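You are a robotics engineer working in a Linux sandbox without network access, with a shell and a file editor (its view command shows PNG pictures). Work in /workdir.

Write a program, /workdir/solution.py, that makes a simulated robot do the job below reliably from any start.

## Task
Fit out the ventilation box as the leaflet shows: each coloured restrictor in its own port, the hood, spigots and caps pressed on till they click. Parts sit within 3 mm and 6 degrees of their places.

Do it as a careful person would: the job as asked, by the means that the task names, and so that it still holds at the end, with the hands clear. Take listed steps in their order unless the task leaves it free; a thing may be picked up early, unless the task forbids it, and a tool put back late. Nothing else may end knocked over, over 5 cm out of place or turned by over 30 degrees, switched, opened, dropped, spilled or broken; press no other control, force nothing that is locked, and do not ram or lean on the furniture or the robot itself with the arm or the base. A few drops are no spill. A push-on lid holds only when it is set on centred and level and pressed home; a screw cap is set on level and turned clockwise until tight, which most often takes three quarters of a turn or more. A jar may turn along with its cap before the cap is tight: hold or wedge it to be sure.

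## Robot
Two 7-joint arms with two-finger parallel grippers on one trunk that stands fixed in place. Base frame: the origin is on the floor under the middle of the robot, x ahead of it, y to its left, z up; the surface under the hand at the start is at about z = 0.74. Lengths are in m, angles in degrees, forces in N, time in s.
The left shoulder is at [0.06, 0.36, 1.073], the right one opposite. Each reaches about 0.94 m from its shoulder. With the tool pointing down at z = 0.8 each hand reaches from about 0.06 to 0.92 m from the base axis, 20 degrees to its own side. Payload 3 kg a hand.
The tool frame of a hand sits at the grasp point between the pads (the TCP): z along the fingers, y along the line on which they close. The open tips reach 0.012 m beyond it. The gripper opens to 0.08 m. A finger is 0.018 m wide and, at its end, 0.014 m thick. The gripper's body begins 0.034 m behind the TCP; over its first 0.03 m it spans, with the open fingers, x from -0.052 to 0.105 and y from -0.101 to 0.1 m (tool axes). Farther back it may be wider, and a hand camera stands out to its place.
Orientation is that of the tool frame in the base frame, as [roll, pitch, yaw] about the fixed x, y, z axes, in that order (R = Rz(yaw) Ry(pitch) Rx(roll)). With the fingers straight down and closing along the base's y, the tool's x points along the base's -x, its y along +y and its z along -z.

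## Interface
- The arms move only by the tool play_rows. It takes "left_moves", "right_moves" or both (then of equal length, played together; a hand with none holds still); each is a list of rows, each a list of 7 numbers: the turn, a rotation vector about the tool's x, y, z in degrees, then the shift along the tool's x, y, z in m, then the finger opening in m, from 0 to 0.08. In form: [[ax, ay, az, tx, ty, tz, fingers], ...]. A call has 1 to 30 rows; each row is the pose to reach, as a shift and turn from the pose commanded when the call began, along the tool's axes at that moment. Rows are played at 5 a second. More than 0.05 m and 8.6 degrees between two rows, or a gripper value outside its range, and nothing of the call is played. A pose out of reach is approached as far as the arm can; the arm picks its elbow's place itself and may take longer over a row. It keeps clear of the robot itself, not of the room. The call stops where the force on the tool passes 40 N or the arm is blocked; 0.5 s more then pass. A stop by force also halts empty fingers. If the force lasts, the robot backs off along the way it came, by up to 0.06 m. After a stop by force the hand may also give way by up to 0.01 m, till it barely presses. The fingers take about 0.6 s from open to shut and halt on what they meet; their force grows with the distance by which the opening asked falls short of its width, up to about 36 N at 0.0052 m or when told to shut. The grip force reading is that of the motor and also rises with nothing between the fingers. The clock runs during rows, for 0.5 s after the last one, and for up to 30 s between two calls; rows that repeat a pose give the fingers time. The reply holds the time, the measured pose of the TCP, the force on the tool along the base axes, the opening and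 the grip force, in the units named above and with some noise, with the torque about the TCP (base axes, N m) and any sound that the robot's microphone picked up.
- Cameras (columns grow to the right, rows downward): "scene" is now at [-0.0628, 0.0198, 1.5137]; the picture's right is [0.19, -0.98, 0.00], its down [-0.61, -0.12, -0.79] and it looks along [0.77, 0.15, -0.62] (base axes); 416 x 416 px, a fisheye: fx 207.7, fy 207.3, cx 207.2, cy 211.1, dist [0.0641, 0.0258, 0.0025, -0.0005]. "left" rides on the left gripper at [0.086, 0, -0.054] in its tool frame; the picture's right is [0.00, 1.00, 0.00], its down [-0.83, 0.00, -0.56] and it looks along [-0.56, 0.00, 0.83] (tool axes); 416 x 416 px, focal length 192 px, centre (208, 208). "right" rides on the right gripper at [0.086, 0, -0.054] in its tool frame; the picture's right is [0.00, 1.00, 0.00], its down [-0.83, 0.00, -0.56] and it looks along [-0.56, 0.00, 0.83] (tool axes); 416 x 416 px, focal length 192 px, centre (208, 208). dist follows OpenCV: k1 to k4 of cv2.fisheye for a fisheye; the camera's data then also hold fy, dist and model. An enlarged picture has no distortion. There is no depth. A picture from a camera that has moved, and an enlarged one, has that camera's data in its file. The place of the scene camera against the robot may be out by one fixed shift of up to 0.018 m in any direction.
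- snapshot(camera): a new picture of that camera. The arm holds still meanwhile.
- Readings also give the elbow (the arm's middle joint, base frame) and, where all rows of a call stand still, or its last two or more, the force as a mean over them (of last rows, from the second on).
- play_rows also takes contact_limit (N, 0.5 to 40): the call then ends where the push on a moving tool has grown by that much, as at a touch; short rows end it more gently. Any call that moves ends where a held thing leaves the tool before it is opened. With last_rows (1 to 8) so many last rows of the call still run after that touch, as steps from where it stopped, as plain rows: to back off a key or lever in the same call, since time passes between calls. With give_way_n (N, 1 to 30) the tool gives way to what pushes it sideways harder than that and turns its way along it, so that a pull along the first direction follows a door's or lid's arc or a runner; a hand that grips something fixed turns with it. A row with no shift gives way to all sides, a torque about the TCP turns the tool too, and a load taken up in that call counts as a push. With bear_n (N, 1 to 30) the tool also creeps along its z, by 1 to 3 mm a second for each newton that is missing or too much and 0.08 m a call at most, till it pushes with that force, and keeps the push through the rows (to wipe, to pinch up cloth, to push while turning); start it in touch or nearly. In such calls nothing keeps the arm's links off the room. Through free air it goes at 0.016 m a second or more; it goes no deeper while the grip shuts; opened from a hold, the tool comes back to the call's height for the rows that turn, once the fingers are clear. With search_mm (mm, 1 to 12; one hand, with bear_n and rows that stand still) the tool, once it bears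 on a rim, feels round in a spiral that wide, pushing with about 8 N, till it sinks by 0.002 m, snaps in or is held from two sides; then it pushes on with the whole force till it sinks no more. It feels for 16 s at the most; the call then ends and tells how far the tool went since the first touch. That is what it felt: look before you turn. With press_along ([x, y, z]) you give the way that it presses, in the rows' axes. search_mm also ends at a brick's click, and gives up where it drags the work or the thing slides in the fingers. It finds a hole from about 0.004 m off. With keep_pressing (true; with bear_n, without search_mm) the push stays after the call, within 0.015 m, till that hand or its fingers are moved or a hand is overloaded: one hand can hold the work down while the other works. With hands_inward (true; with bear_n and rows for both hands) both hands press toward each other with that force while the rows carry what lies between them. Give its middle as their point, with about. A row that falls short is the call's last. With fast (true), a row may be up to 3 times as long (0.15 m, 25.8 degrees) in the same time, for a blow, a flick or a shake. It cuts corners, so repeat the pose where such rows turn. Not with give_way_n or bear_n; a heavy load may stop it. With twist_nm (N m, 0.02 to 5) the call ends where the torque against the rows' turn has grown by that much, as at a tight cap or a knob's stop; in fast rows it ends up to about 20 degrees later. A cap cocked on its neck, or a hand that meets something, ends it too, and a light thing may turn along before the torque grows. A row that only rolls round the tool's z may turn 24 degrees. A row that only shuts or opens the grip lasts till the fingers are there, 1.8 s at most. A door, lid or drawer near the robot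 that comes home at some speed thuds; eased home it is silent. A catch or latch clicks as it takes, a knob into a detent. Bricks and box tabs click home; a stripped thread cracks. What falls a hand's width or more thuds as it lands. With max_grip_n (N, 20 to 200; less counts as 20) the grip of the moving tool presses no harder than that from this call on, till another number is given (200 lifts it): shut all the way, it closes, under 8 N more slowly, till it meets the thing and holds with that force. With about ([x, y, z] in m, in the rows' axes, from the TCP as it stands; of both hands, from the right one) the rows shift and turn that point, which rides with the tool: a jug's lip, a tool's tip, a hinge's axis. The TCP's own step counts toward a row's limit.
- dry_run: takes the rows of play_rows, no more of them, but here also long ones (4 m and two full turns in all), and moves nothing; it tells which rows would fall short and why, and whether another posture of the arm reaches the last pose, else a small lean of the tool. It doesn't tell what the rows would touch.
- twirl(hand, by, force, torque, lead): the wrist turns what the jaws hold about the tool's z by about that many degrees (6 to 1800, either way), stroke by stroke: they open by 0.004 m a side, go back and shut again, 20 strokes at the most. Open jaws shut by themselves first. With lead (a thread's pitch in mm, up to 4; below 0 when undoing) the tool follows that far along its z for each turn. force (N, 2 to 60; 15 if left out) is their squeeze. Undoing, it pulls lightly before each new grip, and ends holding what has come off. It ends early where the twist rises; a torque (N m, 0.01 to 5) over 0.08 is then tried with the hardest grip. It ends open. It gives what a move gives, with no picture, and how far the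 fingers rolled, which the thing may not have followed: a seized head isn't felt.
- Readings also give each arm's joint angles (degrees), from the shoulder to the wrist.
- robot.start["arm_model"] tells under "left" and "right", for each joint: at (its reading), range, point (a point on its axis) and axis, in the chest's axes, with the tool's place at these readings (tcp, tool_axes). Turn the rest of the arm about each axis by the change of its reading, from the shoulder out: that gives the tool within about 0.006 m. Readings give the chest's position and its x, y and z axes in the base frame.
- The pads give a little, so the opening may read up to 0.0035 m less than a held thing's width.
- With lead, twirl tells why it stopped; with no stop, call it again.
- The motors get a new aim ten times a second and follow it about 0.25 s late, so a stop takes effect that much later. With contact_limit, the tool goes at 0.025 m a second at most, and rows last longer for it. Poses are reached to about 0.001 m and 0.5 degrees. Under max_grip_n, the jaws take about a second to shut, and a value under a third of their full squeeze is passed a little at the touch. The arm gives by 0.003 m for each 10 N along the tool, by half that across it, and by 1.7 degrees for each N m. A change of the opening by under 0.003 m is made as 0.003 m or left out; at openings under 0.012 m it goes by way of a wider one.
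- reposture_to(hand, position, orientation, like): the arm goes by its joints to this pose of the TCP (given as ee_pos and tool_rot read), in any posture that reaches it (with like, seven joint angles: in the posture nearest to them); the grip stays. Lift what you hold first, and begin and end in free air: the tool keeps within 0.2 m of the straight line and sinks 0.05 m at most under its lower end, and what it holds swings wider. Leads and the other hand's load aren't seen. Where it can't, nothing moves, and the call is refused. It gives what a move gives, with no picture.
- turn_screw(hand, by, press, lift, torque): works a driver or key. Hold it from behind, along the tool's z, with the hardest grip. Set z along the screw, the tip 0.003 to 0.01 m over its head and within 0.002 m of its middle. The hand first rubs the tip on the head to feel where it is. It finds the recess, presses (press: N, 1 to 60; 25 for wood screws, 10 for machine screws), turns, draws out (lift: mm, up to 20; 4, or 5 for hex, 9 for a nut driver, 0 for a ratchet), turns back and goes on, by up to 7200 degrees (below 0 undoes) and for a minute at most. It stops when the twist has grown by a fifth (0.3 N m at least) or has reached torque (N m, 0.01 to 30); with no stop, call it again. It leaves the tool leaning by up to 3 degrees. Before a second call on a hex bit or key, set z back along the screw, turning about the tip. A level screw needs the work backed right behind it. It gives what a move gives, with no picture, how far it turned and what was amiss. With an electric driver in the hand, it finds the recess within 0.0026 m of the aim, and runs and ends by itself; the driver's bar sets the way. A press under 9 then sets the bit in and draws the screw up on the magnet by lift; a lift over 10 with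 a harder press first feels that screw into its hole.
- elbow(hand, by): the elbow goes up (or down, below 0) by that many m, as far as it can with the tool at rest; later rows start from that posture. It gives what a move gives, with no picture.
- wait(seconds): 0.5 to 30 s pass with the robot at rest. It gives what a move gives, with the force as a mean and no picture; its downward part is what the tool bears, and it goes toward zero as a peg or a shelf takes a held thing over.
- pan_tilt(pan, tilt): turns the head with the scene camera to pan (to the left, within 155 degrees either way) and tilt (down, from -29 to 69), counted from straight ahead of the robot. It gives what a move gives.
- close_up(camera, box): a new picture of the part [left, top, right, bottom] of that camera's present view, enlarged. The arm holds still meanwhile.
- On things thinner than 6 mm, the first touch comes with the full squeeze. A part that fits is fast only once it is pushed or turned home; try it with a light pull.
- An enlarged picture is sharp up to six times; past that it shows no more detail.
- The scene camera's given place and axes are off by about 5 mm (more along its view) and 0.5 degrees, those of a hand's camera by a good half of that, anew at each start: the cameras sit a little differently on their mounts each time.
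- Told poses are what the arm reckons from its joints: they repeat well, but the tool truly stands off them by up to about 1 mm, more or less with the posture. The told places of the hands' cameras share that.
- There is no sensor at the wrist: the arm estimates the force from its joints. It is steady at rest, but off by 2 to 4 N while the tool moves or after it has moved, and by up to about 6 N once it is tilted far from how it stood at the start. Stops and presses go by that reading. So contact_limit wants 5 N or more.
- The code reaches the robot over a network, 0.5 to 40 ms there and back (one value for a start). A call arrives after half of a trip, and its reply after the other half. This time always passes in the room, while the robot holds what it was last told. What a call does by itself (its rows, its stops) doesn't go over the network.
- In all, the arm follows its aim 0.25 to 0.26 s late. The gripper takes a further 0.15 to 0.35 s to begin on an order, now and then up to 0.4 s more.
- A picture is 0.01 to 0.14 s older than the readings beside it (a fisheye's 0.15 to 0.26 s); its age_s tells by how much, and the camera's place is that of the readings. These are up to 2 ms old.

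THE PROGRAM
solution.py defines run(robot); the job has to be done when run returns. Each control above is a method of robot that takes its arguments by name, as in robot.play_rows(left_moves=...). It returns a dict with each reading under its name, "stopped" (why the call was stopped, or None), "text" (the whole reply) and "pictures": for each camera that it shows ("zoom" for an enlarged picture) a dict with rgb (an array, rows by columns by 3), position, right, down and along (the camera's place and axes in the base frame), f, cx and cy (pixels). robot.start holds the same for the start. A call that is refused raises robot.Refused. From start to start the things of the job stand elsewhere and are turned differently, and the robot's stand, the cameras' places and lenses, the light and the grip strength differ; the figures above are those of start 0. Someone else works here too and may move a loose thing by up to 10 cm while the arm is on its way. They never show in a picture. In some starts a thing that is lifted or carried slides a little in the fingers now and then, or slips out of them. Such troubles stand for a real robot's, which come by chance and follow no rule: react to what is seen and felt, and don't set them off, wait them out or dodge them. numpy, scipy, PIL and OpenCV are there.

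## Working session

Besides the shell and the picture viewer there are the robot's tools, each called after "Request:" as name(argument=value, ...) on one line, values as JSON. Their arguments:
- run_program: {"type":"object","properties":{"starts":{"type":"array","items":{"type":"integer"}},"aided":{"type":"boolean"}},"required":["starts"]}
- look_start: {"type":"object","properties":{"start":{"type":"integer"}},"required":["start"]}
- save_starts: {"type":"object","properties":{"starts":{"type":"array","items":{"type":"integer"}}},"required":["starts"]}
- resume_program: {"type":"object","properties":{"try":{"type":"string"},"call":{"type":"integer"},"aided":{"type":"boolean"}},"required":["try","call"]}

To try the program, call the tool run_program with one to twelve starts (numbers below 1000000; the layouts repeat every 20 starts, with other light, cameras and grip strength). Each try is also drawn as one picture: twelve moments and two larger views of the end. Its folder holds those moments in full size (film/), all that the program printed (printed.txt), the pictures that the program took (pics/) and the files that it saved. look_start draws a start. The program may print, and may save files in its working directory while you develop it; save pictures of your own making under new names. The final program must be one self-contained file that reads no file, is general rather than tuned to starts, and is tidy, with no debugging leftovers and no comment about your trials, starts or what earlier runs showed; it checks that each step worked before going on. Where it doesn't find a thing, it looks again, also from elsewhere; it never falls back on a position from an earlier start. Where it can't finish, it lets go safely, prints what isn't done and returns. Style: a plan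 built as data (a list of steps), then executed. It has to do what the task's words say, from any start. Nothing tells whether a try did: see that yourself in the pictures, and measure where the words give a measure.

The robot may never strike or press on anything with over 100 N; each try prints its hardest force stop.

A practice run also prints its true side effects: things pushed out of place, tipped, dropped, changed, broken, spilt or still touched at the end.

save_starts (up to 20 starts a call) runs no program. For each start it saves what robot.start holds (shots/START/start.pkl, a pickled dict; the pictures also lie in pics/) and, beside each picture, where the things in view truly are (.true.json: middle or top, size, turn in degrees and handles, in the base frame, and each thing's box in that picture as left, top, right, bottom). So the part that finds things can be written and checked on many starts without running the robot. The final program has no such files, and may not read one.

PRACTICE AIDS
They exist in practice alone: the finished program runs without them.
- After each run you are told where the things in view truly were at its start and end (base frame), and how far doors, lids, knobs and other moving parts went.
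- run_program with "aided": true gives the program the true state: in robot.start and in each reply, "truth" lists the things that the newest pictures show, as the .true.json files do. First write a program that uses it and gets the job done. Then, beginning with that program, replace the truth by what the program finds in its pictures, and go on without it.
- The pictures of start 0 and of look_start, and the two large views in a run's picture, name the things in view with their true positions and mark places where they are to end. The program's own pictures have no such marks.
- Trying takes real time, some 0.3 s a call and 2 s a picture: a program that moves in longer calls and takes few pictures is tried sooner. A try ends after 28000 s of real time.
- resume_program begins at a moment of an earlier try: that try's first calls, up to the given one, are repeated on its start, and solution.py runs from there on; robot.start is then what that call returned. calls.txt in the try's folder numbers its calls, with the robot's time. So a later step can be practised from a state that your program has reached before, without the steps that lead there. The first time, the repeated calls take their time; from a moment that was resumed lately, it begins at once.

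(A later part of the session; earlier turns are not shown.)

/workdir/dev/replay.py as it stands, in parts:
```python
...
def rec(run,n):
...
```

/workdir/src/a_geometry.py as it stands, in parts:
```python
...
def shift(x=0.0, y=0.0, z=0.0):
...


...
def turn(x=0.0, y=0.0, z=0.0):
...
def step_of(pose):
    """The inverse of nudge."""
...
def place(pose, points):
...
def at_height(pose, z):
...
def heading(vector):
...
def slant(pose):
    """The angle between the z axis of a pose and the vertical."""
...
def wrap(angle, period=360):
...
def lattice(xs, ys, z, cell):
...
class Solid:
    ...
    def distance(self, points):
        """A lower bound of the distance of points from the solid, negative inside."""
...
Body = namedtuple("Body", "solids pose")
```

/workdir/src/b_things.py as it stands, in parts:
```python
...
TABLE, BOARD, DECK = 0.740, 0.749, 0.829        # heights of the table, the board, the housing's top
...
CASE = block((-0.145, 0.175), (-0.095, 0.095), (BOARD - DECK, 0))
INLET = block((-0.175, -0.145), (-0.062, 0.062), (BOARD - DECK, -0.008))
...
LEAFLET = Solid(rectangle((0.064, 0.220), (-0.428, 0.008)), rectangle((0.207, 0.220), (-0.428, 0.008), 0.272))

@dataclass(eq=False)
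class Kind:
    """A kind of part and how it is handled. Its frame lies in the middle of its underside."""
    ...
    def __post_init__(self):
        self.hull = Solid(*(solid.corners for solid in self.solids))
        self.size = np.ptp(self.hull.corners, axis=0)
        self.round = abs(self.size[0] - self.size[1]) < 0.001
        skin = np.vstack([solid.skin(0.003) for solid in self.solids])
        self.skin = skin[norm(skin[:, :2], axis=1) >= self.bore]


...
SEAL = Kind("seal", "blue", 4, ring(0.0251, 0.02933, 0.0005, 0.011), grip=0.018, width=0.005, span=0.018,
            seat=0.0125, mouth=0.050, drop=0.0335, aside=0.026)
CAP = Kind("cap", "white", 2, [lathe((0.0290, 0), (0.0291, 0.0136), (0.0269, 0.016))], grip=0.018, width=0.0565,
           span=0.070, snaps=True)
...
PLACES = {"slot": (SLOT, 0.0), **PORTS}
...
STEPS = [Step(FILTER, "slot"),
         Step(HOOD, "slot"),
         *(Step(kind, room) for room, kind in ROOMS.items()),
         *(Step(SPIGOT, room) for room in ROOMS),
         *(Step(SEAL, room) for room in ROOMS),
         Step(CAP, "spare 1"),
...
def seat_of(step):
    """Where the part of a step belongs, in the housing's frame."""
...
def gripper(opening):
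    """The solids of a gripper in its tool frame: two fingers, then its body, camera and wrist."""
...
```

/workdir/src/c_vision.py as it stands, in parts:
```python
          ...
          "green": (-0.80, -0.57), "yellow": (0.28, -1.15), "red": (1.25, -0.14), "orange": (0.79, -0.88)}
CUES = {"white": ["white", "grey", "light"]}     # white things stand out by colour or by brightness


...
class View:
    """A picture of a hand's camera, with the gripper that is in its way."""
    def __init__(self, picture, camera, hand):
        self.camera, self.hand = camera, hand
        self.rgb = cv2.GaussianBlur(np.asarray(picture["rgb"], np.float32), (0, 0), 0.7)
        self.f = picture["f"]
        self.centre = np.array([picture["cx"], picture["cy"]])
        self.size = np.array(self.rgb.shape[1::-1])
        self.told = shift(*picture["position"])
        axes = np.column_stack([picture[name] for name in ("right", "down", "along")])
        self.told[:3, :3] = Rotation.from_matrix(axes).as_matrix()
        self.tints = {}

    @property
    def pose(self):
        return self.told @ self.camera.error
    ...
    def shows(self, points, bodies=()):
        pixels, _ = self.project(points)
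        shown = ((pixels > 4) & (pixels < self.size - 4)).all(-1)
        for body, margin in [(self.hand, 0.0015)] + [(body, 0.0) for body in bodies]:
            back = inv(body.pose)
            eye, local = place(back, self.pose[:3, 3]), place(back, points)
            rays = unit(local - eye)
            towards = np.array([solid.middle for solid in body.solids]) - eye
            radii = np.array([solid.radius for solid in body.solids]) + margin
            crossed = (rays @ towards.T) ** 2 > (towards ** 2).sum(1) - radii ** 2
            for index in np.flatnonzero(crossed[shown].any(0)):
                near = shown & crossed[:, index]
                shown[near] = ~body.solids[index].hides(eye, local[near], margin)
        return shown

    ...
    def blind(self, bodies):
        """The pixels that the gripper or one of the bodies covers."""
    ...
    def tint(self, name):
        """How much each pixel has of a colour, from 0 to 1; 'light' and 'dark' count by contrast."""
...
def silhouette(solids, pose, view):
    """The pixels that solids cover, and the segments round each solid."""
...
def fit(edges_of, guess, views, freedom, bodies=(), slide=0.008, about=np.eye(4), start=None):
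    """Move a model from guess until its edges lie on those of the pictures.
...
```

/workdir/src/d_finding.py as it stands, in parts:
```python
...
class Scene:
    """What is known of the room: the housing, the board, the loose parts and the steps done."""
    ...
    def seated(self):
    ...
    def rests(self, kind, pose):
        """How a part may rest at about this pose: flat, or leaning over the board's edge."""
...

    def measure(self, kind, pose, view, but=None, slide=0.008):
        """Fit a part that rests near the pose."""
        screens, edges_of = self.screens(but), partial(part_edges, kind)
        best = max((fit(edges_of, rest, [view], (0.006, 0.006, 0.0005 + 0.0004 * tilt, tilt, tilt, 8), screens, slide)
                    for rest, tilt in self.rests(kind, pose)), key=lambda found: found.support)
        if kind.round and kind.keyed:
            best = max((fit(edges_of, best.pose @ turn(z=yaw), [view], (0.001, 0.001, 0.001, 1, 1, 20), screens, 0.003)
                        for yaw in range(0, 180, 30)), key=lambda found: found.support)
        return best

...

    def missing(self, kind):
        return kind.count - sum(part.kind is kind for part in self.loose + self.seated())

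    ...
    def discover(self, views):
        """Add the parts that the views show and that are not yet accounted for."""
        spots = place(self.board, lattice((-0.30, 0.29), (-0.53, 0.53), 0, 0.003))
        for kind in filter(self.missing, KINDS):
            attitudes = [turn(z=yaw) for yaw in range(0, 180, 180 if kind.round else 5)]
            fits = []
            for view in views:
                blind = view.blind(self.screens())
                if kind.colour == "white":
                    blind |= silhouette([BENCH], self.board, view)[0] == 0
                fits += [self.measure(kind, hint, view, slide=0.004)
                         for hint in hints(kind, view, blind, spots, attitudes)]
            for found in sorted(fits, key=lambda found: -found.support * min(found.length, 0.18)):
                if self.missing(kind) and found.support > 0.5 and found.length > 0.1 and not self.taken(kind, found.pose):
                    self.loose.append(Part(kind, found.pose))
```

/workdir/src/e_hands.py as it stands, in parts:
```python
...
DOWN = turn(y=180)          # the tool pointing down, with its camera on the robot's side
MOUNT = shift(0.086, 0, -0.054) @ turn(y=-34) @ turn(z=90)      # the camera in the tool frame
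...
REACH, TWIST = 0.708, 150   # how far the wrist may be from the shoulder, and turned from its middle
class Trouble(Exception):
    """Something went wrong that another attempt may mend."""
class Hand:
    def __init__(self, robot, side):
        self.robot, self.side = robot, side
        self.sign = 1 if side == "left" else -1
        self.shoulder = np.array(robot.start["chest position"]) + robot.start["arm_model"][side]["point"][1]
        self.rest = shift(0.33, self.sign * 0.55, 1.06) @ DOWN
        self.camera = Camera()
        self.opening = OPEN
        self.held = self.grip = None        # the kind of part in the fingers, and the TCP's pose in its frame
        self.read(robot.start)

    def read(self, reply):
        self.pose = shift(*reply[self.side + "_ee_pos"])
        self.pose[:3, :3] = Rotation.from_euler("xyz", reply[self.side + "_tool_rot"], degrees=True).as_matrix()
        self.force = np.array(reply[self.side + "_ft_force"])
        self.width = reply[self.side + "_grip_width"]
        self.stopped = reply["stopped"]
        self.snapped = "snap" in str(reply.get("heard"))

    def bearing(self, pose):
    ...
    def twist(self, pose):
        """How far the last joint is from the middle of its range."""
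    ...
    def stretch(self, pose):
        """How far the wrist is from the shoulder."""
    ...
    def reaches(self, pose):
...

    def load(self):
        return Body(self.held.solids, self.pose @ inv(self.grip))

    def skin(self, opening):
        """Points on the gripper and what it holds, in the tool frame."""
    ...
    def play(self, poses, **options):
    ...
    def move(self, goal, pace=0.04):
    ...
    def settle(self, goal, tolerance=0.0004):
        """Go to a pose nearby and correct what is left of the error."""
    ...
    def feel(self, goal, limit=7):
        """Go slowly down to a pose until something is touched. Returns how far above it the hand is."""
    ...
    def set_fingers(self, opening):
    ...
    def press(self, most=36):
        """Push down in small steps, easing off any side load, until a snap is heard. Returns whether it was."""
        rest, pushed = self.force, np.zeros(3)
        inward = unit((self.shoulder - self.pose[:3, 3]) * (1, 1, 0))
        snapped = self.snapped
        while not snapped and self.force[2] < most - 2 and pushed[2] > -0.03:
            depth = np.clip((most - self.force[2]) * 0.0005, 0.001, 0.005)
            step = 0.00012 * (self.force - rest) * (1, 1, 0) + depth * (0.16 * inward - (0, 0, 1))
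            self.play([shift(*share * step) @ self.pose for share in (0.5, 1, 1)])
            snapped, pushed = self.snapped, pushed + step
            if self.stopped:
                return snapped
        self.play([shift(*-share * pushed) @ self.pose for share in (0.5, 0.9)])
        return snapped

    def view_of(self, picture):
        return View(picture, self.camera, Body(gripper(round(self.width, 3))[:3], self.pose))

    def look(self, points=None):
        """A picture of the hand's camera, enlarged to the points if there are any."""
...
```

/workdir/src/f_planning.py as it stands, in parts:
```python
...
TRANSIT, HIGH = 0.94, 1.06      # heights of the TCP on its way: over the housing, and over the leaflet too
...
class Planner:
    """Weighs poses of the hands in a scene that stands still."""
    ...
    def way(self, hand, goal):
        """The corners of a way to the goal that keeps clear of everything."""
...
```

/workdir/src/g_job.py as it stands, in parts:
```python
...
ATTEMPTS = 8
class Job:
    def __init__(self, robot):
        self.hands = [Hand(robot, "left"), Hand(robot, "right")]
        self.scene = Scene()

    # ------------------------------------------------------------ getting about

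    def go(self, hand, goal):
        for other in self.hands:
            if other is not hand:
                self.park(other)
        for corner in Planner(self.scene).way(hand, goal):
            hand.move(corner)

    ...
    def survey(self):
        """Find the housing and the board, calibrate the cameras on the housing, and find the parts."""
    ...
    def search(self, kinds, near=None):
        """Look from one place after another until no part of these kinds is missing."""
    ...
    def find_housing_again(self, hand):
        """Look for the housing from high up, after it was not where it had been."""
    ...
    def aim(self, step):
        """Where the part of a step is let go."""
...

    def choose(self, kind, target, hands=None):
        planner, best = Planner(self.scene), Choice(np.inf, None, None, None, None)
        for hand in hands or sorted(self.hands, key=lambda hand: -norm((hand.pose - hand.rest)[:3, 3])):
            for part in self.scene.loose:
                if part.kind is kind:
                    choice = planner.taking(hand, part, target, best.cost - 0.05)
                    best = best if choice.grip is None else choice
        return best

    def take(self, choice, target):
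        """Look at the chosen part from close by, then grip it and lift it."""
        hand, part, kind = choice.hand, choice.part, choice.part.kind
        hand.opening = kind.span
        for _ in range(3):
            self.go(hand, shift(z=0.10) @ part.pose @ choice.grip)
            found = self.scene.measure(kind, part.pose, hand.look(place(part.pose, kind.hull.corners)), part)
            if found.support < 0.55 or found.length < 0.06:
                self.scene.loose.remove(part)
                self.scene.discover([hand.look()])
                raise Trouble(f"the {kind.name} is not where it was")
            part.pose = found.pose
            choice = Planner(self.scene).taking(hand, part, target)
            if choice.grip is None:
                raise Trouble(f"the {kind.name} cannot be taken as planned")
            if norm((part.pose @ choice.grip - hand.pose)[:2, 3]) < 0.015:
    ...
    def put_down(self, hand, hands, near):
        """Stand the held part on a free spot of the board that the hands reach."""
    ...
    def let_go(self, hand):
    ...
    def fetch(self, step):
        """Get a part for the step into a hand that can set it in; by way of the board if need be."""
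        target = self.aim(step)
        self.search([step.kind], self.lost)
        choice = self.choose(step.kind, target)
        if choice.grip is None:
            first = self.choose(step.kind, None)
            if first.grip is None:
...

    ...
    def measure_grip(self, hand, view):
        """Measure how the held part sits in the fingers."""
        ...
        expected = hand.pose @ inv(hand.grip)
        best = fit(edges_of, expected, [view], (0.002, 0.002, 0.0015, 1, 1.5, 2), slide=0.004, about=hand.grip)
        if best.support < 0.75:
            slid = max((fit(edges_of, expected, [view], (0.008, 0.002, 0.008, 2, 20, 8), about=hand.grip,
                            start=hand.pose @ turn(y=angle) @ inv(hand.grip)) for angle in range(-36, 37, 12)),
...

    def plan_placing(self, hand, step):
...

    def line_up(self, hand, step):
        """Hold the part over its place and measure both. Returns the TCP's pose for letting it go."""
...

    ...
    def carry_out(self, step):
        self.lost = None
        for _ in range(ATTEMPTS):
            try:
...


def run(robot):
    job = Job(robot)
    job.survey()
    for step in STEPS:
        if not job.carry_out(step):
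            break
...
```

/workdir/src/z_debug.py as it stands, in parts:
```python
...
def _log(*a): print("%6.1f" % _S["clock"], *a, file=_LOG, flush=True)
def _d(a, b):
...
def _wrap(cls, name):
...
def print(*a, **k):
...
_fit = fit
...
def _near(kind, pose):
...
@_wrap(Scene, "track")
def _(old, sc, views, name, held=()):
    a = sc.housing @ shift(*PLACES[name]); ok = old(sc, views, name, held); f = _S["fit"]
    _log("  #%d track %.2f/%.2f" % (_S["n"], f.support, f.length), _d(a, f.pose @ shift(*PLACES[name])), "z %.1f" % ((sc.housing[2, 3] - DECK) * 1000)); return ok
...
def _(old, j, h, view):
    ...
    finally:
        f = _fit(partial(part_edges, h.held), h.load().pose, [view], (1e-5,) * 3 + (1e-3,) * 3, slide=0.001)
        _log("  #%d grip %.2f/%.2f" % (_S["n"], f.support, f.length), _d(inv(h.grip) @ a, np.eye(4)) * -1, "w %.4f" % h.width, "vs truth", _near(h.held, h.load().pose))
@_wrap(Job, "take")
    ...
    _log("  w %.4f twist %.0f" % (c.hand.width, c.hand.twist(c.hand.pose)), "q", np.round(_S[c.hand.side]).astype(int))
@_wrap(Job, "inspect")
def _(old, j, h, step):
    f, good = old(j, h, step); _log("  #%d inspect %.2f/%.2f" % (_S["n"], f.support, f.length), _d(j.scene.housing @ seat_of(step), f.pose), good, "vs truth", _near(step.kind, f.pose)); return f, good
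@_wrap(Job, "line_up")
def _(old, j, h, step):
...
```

View /tmp/a.png

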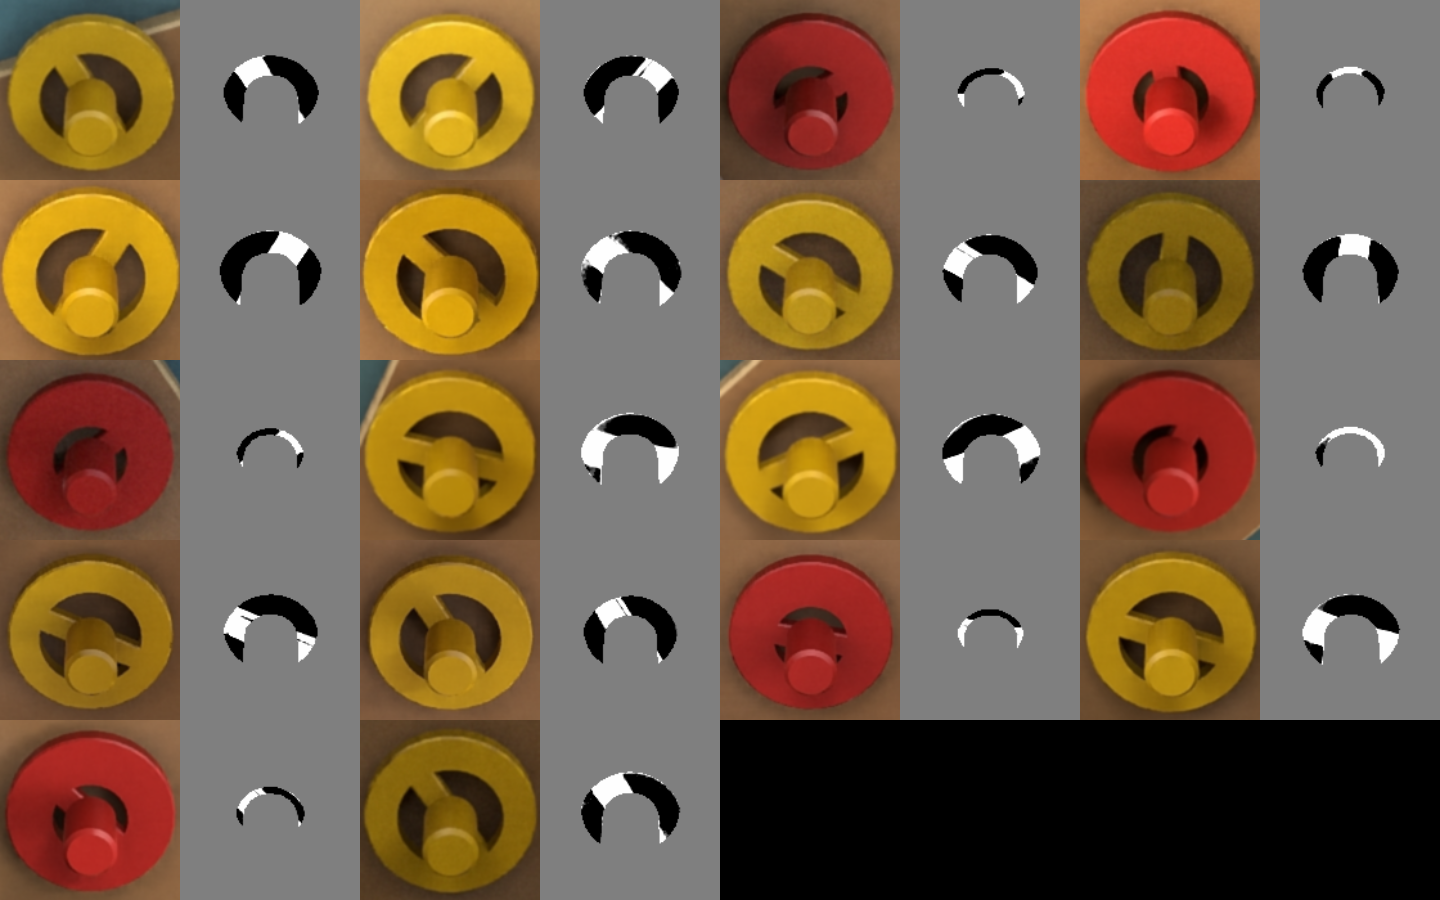

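```bash
cd /workdir; python - <<'E'
p='src/c_vision.py'; s=open(p).read()
s=s.replace('''CUES = {"white": ["white", "grey", "light"]}     # white things stand out by colour or by brightness
''','''# The tints by which an edge of a colour may stand out, where that is not by the colour alone.
CUES = {"white": ["white", "grey", "light"], **{colour: [colour, "light"] for colour in ("green", "yellow", "red")}}
''')
open(p,'w').write(s)

p='src/d_finding.py'; s=open(p).read()
a=s.index("    def measure(self"); b=s.index("    def missing(self")
s=s[:a]+'''    def measure(self, kind, pose, views, but=None, slide=0.008):
        """Fit a part that rests near the pose."""
        screens, edges_of = self.screens(but), partial(part_edges, kind)
        best = max((fit(edges_of, rest, views, (0.006, 0.006, 0.0005 + 0.0004 * tilt, tilt, tilt, 8), screens, slide)
                    for rest, tilt in self.rests(kind, pose)), key=lambda found: found.support)
        if kind.round and kind.keyed and best.support > 0.3:
            best = fit(edges_of, along_bar(kind, best.pose, views), views, (0.001, 0.001, 0.001, 1, 1, 4), screens, 0.002)
        return best

    def track(self, views, place_name):
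        """Measure the housing anew, most exactly at one of its places. Returns whether it was found."""
        about = shift(*PLACES[place_name])
        screens = [Body(part.kind.solids, part.pose) for part in self.seated()]
        found = fit(housing_edges, at_height(self.housing, DECK), views, (0.005, 0.005, 0.002, 0.3, 0.3, 2), screens,
                    0.005, about)
        if found.support < 0.5 or found.length < 0.2:
            return False
        self.housing = shift(*(found.pose @ about)[:3, 3]) @ turn(z=heading(found.pose[:, 0])) @ inv(about)
        return True

'''+s[b:]
s=s.replace("self.measure(kind, hint, view, slide=0.004)","self.measure(kind, hint, [view], slide=0.004)")
s=s.replace('''@dataclass(eq=False)
class Part:''','''def along_bar(kind, pose, views):
    """The pose of a restrictor turned so that its bar lies where its colour shows in the hole."""
    *rim, crossbar, knob = kind.solids
    poses = [pose @ turn(z=yaw) for yaw in range(0, 180, 4)]
    scores = np.zeros(len(poses))
    for view in views:
        hole = silhouette([kind.hull], pose, view)[0] * (1 - silhouette([*rim, knob], pose, view)[0])
        votes = (view.tint(kind.colour) - 0.5) * hole * ~view.blind([])
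        scores += [(silhouette([crossbar], turned, view)[0] * votes).sum() for turned in poses]
    return poses[scores.argmax()]


@dataclass(eq=False)
class Part:''')
open(p,'w').write(s)

p='src/e_hands.py'; s=open(p).read()
s=s.replace('''        self.snapped = "snap" in str(reply.get("heard"))
''','''        self.snapped |= "snap" in str(reply.get("heard"))
''')
s=s.replace('''        self.read(robot.start)
''','''        self.snapped = False                # whether a snap was heard since this was last cleared
        self.read(robot.start)
''')
a=s.index("        snapped = self.snapped\n"); b=s.index("    def view_of")
s=s[:a]+'''        while not self.snapped and self.force[2] < most - 2 and pushed[2] > -0.03:
            depth = np.clip((most - self.force[2]) * 0.0005, 0.001, 0.005)
            step = 0.00012 * (self.force - rest) * (1, 1, 0) + depth * (0.16 * inward - (0, 0, 1))
            self.play([shift(*share * step) @ self.pose for share in (0.5, 1, 1)])
            pushed += step
            if self.stopped:
                return self.snapped
        self.play([shift(*-share * pushed) @ self.pose for share in (0.5, 0.9)])
        return self.snapped

'''+s[b:]
s=s.replace('''        return View(picture, self.camera, Body(gripper(round(self.width, 3))[:3], self.pose))
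''','''        return View(picture, self.camera, Body(gripper(round(self.width, 3))[:3], self.pose))
''')
s=s.replace('''    def load(self):
        return Body(self.held.solids, self.pose @ inv(self.grip))
''','''    def load(self):
        """The held part as a body."""
        return Body(self.held.solids, self.pose @ inv(self.grip))
''')
open(p,'w').write(s)

p='src/c_vision.py'; s=open(p).read()
s=s.replace('''        self.tints = {}

    @property''','''        self.tints = {}
        self.screens = []       # other bodies that are in its way

    @property''')
s=s.replace("[(body, 0.0) for body in bodies]:","[(body, 0.0) for body in (*self.screens, *bodies)]:")
open(p,'w').write(s)

p='src/g_job.py'; s=open(p).read()
s=s.replace('''        self.scene = Scene()

''','''        self.scene = Scene()
        self.busy = self.hands[0]       # the hand that was last sent somewhere

''',1)
s=s.replace('''    def go(self, hand, goal):
''','''    def go(self, hand, goal):
        self.busy = hand
''')
s=s.replace("        for hand in hands or sorted(self.hands, key=lambda hand: -norm((hand.pose - hand.rest)[:3, 3])):","        for hand in sorted(self.hands, key=lambda hand: hand is not self.busy):").replace("def choose(self, kind, target, hands=None):","def choose(self, kind, target):")
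s=s.replace("self.search([step.kind], self.lost)","self.search([step.kind], self.busy.pose[:3, 3])").replace("        self.lost = None\n","")
s=s.replace('''            self.go(hand, shift(z=0.10) @ part.pose @ choice.grip)
            found = self.scene.measure(kind, part.pose, hand.look(place(part.pose, kind.hull.corners)), part)
''','''            stands = [shift(z=0.10) @ part.pose @ choice.grip]
            overhead = at_height(shift(*(part.pose - stands[0] @ MOUNT)[:3, 3]) @ stands[0], TRANSIT)
            if kind.round and kind.keyed and hand.reaches(overhead):
                stands.insert(0, overhead)
            views = []
            for stand in stands:
                self.go(hand, stand)
                views.append(hand.look(place(part.pose, kind.hull.corners)))
            found = self.scene.measure(kind, part.pose, views, part)
''')
s=s.replace("(0.002, 0.002, 0.0015, 1, 1.5, 2), slide=0.004","(0.002, 0.002, 0.0015, 1, 1.5, 0.7), slide=0.004").replace("(0.008, 0.002, 0.008, 2, 20, 8)","(0.008, 0.002, 0.008, 2, 20, 1)")
a=s.index("    def line_up"); b=s.index("def run(robot)")
s=s[:a]+'''    def look_past_load(self, hand):
        """A whole picture, in which the held part is measured and then counts as being in the way."""
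        view = hand.look()
        self.measure_grip(hand, view)
        view.screens = [hand.load()]
        return view

    def line_up(self, hand, step):
        """Hold the part over its place and measure both. Returns the TCP's pose for letting it go."""
        kind, scene = step.kind, self.scene
        for _ in range(3):
            self.go(hand, at_height(self.aim(step) @ self.plan_placing(hand, step) @ hand.grip, TRANSIT))
            from_above = self.look_past_load(hand)
            if scene.track([from_above], step.place):
                break
            self.find_housing_again(hand)
        else:
            raise Trouble("the housing could not be measured")
        spin, hover = self.plan_placing(hand, step), shift(z=kind.travel + 0.018)
        for _ in range(3):
            self.go(hand, hover @ self.aim(step) @ spin @ hand.grip)
            view = self.look_past_load(hand)
            self.measure_grip(hand, hand.look(place(hand.load().pose, kind.hull.corners)))
            if not scene.track([from_above, view], step.place):
                raise Trouble("the housing could not be measured")
            goal = self.aim(step) @ spin @ hand.grip
            miss = step_of(inv(hover @ goal) @ hand.pose)
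            if norm(miss[:3]) < 0.005 and np.degrees(norm(miss[3:])) < 5:
                break
        return goal

    def set_in(self, hand, step):
        """Lower the held part into its place, and press it home if it snaps."""
        kind = step.kind
        for _ in range(3):
            goal = self.line_up(hand, step)
            hand.snapped = False
            hand.settle(shift(z=kind.travel + 0.003) @ goal)
            hand.feel(shift(z=-0.003 * kind.snaps) @ goal)
            if (hand.pose - goal)[2, 3] < min(0.005, kind.travel - 0.0005):
                if not kind.snaps or kind is CAP or hand.press():
                    self.let_go(hand)
                    return
            hand.move(shift(z=kind.travel + 0.018) @ goal, 0.015)
        raise Trouble(f"the {kind.name} does not go into its place")

    def push_home(self, hand, step):
        """Push the part that lies at its place down with the fingertips."""
        kind, planner = step.kind, Planner(self.scene)
        opening = 0.053 if kind is SEAL else 0.0
        top = self.scene.housing @ seat_of(step) @ shift(z=kind.size[2])
        poses = [top @ turn(z=angle) @ turn(y=lean) @ DOWN @ shift(z=-0.012)
                 for angle in range(0, 360, 10) for lean in (0, -14, 14)]
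        pose = min(poses, key=lambda pose: planner.cost(hand, shift(z=0.003) @ pose, opening) + slant(pose) / 12
                   + abs(hand.twist(pose) - hand.twist(hand.pose)) / 500)
        clear = shift(z=kind.mouth - kind.seat + 0.004)
        hand.set_fingers(opening)
        self.go(hand, clear @ pose)
        hand.settle(clear @ pose, 0.0006)
        hand.feel(shift(z=-0.004 if kind.snaps else 0.001) @ pose, 7 if kind.snaps else 12)
        if kind.snaps:
            hand.press()
        hand.move(shift(z=0.02) @ clear @ pose, 0.015)
        hand.set_fingers(kind.span)

    def sits(self, hand, step):
        """Whether the part is seen to sit in its place."""
        kind, seat = step.kind, self.scene.housing @ seat_of(step)
        view = hand.look(place(seat, kind.hull.corners))
        found = fit(partial(part_edges, kind), seat, [view], (0.002, 0.002, 0.001, 2, 2, 4), self.scene.screens(), 0.003)
        miss = step_of(inv(seat) @ found.pose)
        return found.support > 0.55 and norm(miss[:3]) < 0.003 and np.degrees(norm(miss[3:5])) < 5

    def see_home(self, hand, step):
        """Make sure that the part that was let go is in its place, and has snapped if it should."""
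        kind = step.kind
        for _ in range(3):
            if (hand.snapped or not kind.snaps) and self.sits(hand, step):
                return
            self.push_home(hand, step)
        if not (hand.snapped or (not kind.snaps and self.sits(hand, step))):
            raise Trouble(f"the {kind.name} does not sit in its place")

    # ------------------------------------------------------------ bringing the housing within reach

    def overreach(self, housing):
        """By how much the farthest place of the housing is beyond the hands' comfortable reach."""
        return max(min(hand.stretch(at_height(housing @ shift(*spot), TRANSIT) @ DOWN) for hand in self.hands)
                   for spot in PLACES.values()) - REACH + 0.003

    def bring_nearer(self):
        """Slide the housing a little, by a pair of its collars, if a place on it is out of reach."""
        scene = self.scene
        if self.overreach(scene.housing) < 0:
            return
        walls = np.vstack([CASE.skin(0.01), INLET.skin(0.01)])
        others = [Body([LEAFLET], scene.board), *(Body([part.kind.hull], part.pose) for part in scene.loose)]

        def cost(slide):
            points = place(slide @ scene.housing, walls)
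            gap = min(body.solids[0].distance(place(inv(body.pose), points)).min() for body in others)
            return 1000 * max(0, self.overreach(slide @ scene.housing) + 0.003) + np.exp(-gap / 0.003) + 50 * norm(slide[:2, 3])

        slide = min((shift(*spot) for spot in lattice((-0.04, 0.041), (-0.04, 0.041), 0, 0.004).reshape(-1, 3)
                     if norm(spot) < 0.043), key=cost)
        planner = Planner(scene)
        holds = [(hand, shift(x, 0, 0.014) @ turn(z=yaw) @ DOWN)
                 for hand in self.hands for x in (-0.035, 0.050, 0.135) for yaw in (0, 180)]
        hand, hold = min(holds, key=lambda pair: 10 * abs(pair[1][0, 3])
                         + planner.cost(pair[0], shift(z=0.012) @ scene.housing @ pair[1], 0.074))
        hand.opening = 0.074
        self.go(hand, at_height(scene.housing @ hold, TRANSIT))
        if not scene.track([hand.look()], "study"):
            raise Trouble("the housing is not where it was")
        self.go(hand, shift(z=0.012) @ scene.housing @ hold)
        if hand.feel(scene.housing @ hold) > 0.003:
            raise Trouble("the fingers do not go into the ports")
        hand.set_fingers(0.0)
        before = hand.pose
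        hand.move(slide @ hand.pose, 0.004)
        scene.housing = hand.pose @ inv(before) @ scene.housing
        hand.set_fingers(0.074)
        hand.move(at_height(hand.pose, TRANSIT), 0.02)
        if not scene.track([hand.look()], "study"):
            self.find_housing_again(hand)

    # ------------------------------------------------------------ the steps

    def carry_out(self, step):
        for _ in range(ATTEMPTS):
            try:
                if self.busy.held:
                    self.put_down(self.busy, [self.busy], self.busy.pose[:3, 3])
                hand = self.fetch(step)
                self.set_in(hand, step)
                self.see_home(hand, step)
                self.scene.done.append(step)
                return True
            except Trouble as trouble:
                print(f"{step.kind.name} for {step.place}: {trouble}")
        return False


'''+s[b:]
s=s.replace("    job.survey()\n","    job.survey()\n    job.bring_nearer()\n")
open(p,'w').write(s)

p='src/b_things.py'; s=open(p).read()
s=s.replace('''        skin = np.vstack([solid.skin(0.003)''','''        self.travel = self.mouth - self.seat - self.drop     # how far the hand brings it into its place
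        skin = np.vstack([solid.skin(0.003)''')
open(p,'w').write(s)

p='src/z_debug.py'; s=open(p).read()
s=s.replace("def _(old, sc, views, name, held=()):","def _(old, sc, views, name):").replace("old(sc, views, name, held)","old(sc, views, name)")
a=s.index('@_wrap(Job, "inspect")'); b=s.index('@_wrap(Job, "line_up")')
s=s[:a]+'''@_wrap(Job, "sits")
def _(old, j, h, step):
    good = old(j, h, step); f = _S["fit"]; seat = j.scene.housing @ seat_of(step)
    t = [t for t in _S["truth"] if step.kind.name.split()[0] in t["name"] and norm(t["centre"][:2] - seat[:2, 3]) < .02]
    _log("  #%d sits %.2f/%.2f" % (_S["n"], f.support, f.length), _d(seat, f.pose), good, "vs truth", _near(step.kind, f.pose), "yaw %.0f" % wrap(t[0]["yaw"] - heading(seat[:, 0]), 180) if t and step.kind.keyed else ""); return good
@_wrap(Job, "bring_nearer")
def _(old, j):
    a = j.scene.housing; o = j.overreach(a); old(j); _log("nearer %.1f -> %.1f" % (o * 1000, j.overreach(j.scene.housing) * 1000), _d(a, j.scene.housing))
'''+s[b:]
s=s.replace('''_log("  #%d grip %.2f''','''h.held and _log("  #%d grip %.2f''')
s=s.replace("f = _fit(partial(part_edges, h.held), h.load().pose, [view], (1e-5,) * 3 + (1e-3,) * 3, slide=0.001)","f = _fit(partial(part_edges, h.held), h.load().pose, [view], (1e-5,) * 3 + (1e-3,) * 3, slide=0.001)")
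open(p,'w').write(s)
E
./build.sh; python - <<'E'
import sys; sys.path.insert(0,'/workdir/dev')
from replay import *
for n in (72,96,120,145):
    v,S,r=rec('019_start73',n); st=STEPS[r['done']]; p=min([p for p in S.loose if p.kind is st.kind],key=lambda p:norm((p.pose-r['pose'])[:2,3]))
    t=time.time(); f=S.measure(p.kind,p.pose,[v],p); print('   m %.2f %.2f'%f[1:],f.pose[:3,3]*1000,round(heading(f.pose[:,0]),1),time.time()-t)
print([t for t in r['truth']][0].keys())
E
```

```text
1416 solution.py
   m 0.94 0.22 [465.45 404.82 749.58] 100.1 0.15991568565368652
   m 0.96 0.14 [417.23 125.51 749.91] -138.2 0.12221932411193848
   m 0.94 0.15 [418.39 -19.32 749.53] 178.7 0.11572098731994629
   m 0.99 0.10 [423.92  48.88 749.83] -92.0 0.14937448501586914
dict_keys(['name', 'centre', 'size', 'yaw', 'tilt', 'foot_top_z'])
```

Request:
run_program(starts=[43,35,20,51], aided=true)

```text
start 43: the program ran to its end; ended at 231 s after 133 calls; force stops 0; side effects: none; picture: runs/020_start43/film.png
truly, at the start (base frame, m): air distribution housing middle [0.782, 0.245, 0.793], turned -175.0 degrees; pleated filter middle [0.651, 0.378, 0.785], turned -89.0 degrees; green flow restrictor middle [0.495, 0.257, 0.76], turned -84.0 degrees; yellow flow restrictor middle [0.473, 0.105, 0.76], turned -168.0 degrees; red flow restrictor middle [0.665, 0.511, 0.76], turned 17.0 degrees; yellow flow restrictor middle [0.476, 0.177, 0.76], turned -106.0 degrees; blue duct seal middle [0.503, 0.012, 0.754], turned -82.0 degrees; blue duct seal middle [0.579, -0.333, 0.752], turned 108.0 degrees; blue duct seal middle [0.686, 0.024, 0.754], turned 173.0 degrees; blue duct seal middle [0.735, -0.299, 0.754], turned -71.0 degrees; orange filter hood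 middle [0.554, 0.449, 0.759], turned 120.0 degrees; black duct spigot middle [0.499, -0.11, 0.774], turned -124.0 degrees; black duct spigot middle [0.524, -0.195, 0.774], turned -89.0 degrees; black duct spigot middle [0.476, -0.284, 0.774], turned -6.0 degrees; black duct spigot middle [0.666, -0.093, 0.774], turned -92.0 degrees; white blanking cap middle [0.512, 0.354, 0.757], turned -89.0 degrees
truly, at the end (base frame, m): air distribution housing middle [0.748, 0.256, 0.793], turned -174.0 degrees; pleated filter middle [0.855, 0.267, 0.809], turned -174.0 degrees; green flow restrictor middle [0.493, 0.257, 0.76], turned -83.0 degrees; yellow flow restrictor middle [0.471, 0.105, 0.76], turned -168.0 degrees; yellow flow restrictor middle [0.474, 0.177, 0.76], turned -106.0 degrees; blue duct seal middle [0.501, 0.012, 0.754], turned -81.0 degrees; blue duct seal middle [0.579, -0.332, 0.752], turned 108.0 degrees; blue duct seal middle [0.684, 0.025, 0.754], turned 173.0 degrees; blue duct seal middle [0.733, -0.298, 0.754], turned -71.0 degrees; orange filter hood middle [0.551, 0.45, 0.759], turned 120.0 degrees; black duct spigot middle [0.498, -0.11, 0.774], turned -124.0 degrees; black duct spigot middle [0.523, -0.195, 0.774], turned -89.0 degrees; black duct spigot middle [0.475, -0.284, 0.774], turned -5.0 degrees; black duct spigot middle [0.664, -0.093, 0.774], turned -92.0 degrees; white blanking cap middle [0.509, 0.355, 0.757], turned -89.0 degrees; white blanking cap middle [0.567, 0.54, 0.757], turned -89.0 degrees
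hood for slot: the hood is not where it was
hood for slot: the hood is not where it was
hood for slot: the hood is not where it was
hood for slot: the hood is not where it was
hood for slot: the hood is not where it was
hood for slot: the hood is not where it was
hood for slot: the hood is not where it was
hood for slot: the hood is not where it was

start 35: the program ran to its end; ended at 816 s after 656 calls; force stops 0; side effects: ab blank0 is still touched; picture: runs/020_start35/film.png
truly, at the start (base frame, m): air distribution housing middle [0.713, 0.252, 0.793], turned 3.0 degrees; pleated filter middle [0.593, 0.388, 0.785], turned -92.0 degrees; green flow restrictor middle [0.417, -0.043, 0.76], turned -27.0 degrees; yellow flow restrictor middle [0.656, 0.046, 0.76], turned -122.0 degrees; red flow restrictor middle [0.408, 0.212, 0.76], turned -175.0 degrees; yellow flow restrictor middle [0.403, 0.12, 0.76], turned 171.0 degrees; blue duct seal middle [0.611, -0.155, 0.754], turned -95.0 degrees; blue duct seal middle [0.524, -0.284, 0.754], turned 70.0 degrees; blue duct seal middle [0.548, 0.094, 0.754], turned -3.0 degrees; blue duct seal middle [0.623, -0.312, 0.754], turned -39.0 degrees; orange filter hood middle [0.669, 0.441, 0.759], turned 73.0 degrees; black duct spigot middle [0.534, -0.093, 0.774], turned 178.0 degrees; black duct spigot middle [0.433, -0.177, 0.774], turned -92.0 degrees; black duct spigot middle [0.399, -0.309, 0.773], turned 29.0 degrees; black duct spigot middle [0.55, -0.018, 0.774], turned -2.0 degrees; white blanking cap middle [0.525, 0.55, 0.757], turned 132.0 degrees
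truly, at the end (base frame, m): air distribution housing middle [0.699, 0.254, 0.793], turned 2.0 degrees; yellow flow restrictor middle [0.832, 0.303, 0.84], turned 180.0 degrees; blue duct seal middle [0.662, 0.297, 0.848], turned -63.0 degrees; blue duct seal middle [0.75, 0.213, 0.848], turned 109.0 degrees; blue duct seal middle [0.833, 0.304, 0.848], turned 169.0 degrees; blue duct seal middle [0.664, 0.208, 0.848], turned -50.0 degrees; orange filter hood middle [0.592, 0.25, 0.84], turned 3.0 degrees; black duct spigot middle [0.75, 0.212, 0.854], turned -149.0 degrees; black duct spigot middle [0.832, 0.304, 0.854], turned -42.0 degrees; black duct spigot middle [0.666, 0.209, 0.854], turned 70.0 degrees; black duct spigot middle [0.662, 0.297, 0.854], turned 37.0 degrees; white blanking cap middle [0.331, 0.55, 1.056], turned 136.0 degrees; white blanking cap middle [0.774, 0.315, 0.842], turned -112.0 degrees
hood for slot: the hood does not go into its place
seal for bed 2: the seal slipped out of the fingers
cap for spare 1: the cap does not sit in its place
cap for spare 1: the left hand fell short
cap for spare 1: the cap cannot be set in as it is held
cap for spare 1: there is no room to put the cap down
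cap for spare 1: there is no room to put the cap down
cap for spare 1: there is no room to put the cap down
cap for spare 1: there is no room to put the cap down
cap for spare 1: there is no room to put the cap down

start 20: the program ran to its end; ended at 535 s after 427 calls; force stops 0; side effects: none; picture: runs/020_start20/film.png
truly, at the start (base frame, m): air distribution housing middle [0.712, 0.119, 0.793], turned -91.0 degrees; pleated filter middle [0.71, 0.369, 0.785], turned -91.0 degrees; green flow restrictor middle [0.559, 0.193, 0.76], turned 100.0 degrees; yellow flow restrictor middle [0.512, 0.032, 0.76], turned 12.0 degrees; red flow restrictor middle [0.583, 0.022, 0.76], turned -1.0 degrees; yellow flow restrictor middle [0.561, 0.101, 0.76], turned -91.0 degrees; blue duct seal middle [0.653, -0.2, 0.754], turned -91.0 degrees; blue duct seal middle [0.652, -0.285, 0.754], turned -91.0 degrees; blue duct seal middle [0.743, -0.201, 0.754], turned -91.0 degrees; blue duct seal middle [0.746, -0.297, 0.754], turned -101.0 degrees; orange filter hood middle [0.734, 0.501, 0.759], turned -121.0 degrees; black duct spigot middle [0.55, -0.059, 0.774], turned 158.0 degrees; black duct spigot middle [0.563, -0.199, 0.774], turned -91.0 degrees; black duct spigot middle [0.505, -0.312, 0.772], turned 130.0 degrees; black duct spigot middle [0.772, -0.109, 0.774], turned -63.0 degrees; white blanking cap middle [0.556, 0.337, 0.757], turned -100.0 degrees
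truly, at the end (base frame, m): air distribution housing middle [0.712, 0.119, 0.793], turned -91.0 degrees; blue duct seal middle [0.653, -0.2, 0.754], turned -91.0 degrees; blue duct seal middle [0.652, -0.285, 0.754], turned -91.0 degrees; blue duct seal middle [0.743, -0.201, 0.754], turned -91.0 degrees; blue duct seal middle [0.746, -0.297, 0.754], turned -101.0 degrees; orange filter hood middle [0.713, 0.226, 0.84], turned -91.0 degrees; black duct spigot middle [0.756, 0.154, 0.854], turned 113.0 degrees; black duct spigot middle [0.754, -0.016, 0.854], turned -75.0 degrees; black duct spigot middle [0.505, -0.312, 0.772], turned 130.0 degrees; black duct spigot middle [0.772, -0.109, 0.774], turned -63.0 degrees; white blanking cap middle [0.556, 0.337, 0.757], turned -100.0 degrees; white blanking cap middle [0.608, 0.523, 0.757], turned -119.0 degrees
green restrictor for lounge: the green restrictor does not go into its place
spigot for bed 1: the left hand fell short
spigot for bed 1: the left hand fell short
spigot for bed 1: the right hand fell short
spigot for bed 1: the right hand fell short
spigot for bed 2: the spigot is not where it was
spigot for bed 2: the right hand fell short
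spigot for bed 2: the spigot is not where it was
spigot for bed 2: the spigot is not where it was
spigot for bed 2: the spigot is not where it was
spigot for bed 2: the spigot is not where it was
spigot for bed 2: the spigot is not where it was
spigot for bed 2: the right hand fell short

start 51: the program ran to its end; ended at 480 s after 384 calls; force stops 0; side effects: none; picture: runs/020_start51/film.png
truly, at the start (base frame, m): air distribution housing middle [0.656, 0.209, 0.793], turned -5.0 degrees; pleated filter middle [0.589, 0.363, 0.785], turned -93.0 degrees; green flow restrictor middle [0.497, 0.453, 0.76], turned 83.0 degrees; yellow flow restrictor middle [0.408, 0.008, 0.76], turned 14.0 degrees; red flow restrictor middle [0.437, 0.251, 0.76], turned -93.0 degrees; yellow flow restrictor middle [0.436, 0.071, 0.76], turned -159.0 degrees; blue duct seal middle [0.508, -0.204, 0.754], turned -93.0 degrees; blue duct seal middle [0.504, -0.289, 0.754], turned -93.0 degrees; blue duct seal middle [0.625, -0.185, 0.754], turned -81.0 degrees; blue duct seal middle [0.581, -0.279, 0.754], turned -90.0 degrees; orange filter hood middle [0.654, 0.513, 0.759], turned 72.0 degrees; black duct spigot middle [0.388, -0.074, 0.774], turned -119.0 degrees; black duct spigot middle [0.418, -0.199, 0.774], turned -93.0 degrees; black duct spigot middle [0.385, -0.339, 0.771], turned 138.0 degrees; black duct spigot middle [0.486, -0.113, 0.774], turned 132.0 degrees; white blanking cap middle [0.422, 0.353, 0.757], turned -160.0 degrees
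truly, at the end (base frame, m): air distribution housing middle [0.656, 0.209, 0.793], turned -5.0 degrees; blue duct seal middle [0.638, 0.377, 0.762], turned -122.0 degrees; blue duct seal middle [0.504, -0.289, 0.754], turned -93.0 degrees; blue duct seal middle [0.625, -0.185, 0.754], turned -81.0 degrees; blue duct seal middle [0.581, -0.279, 0.754], turned -90.0 degrees; orange filter hood middle [0.549, 0.22, 0.84], turned -5.0 degrees; black duct spigot middle [0.794, 0.241, 0.854], turned -73.0 degrees; black duct spigot middle [0.701, 0.161, 0.854], turned -50.0 degrees; black duct spigot middle [0.617, 0.169, 0.854], turned 136.0 degrees; black duct spigot middle [0.625, 0.257, 0.854], turned -146.0 degrees
yellow restrictor for bed 2: the housing could not be measured
seal for lounge: the housing could not be measured
seal for lounge: the seal is not where it was
seal for lounge: the seal is not where it was
seal for lounge: the seal is not where it was
seal for lounge: the seal is not where it was
seal for lounge: the seal is not where it was
seal for lounge: the seal is not where it was
seal for lounge: the seal is not where it was
```

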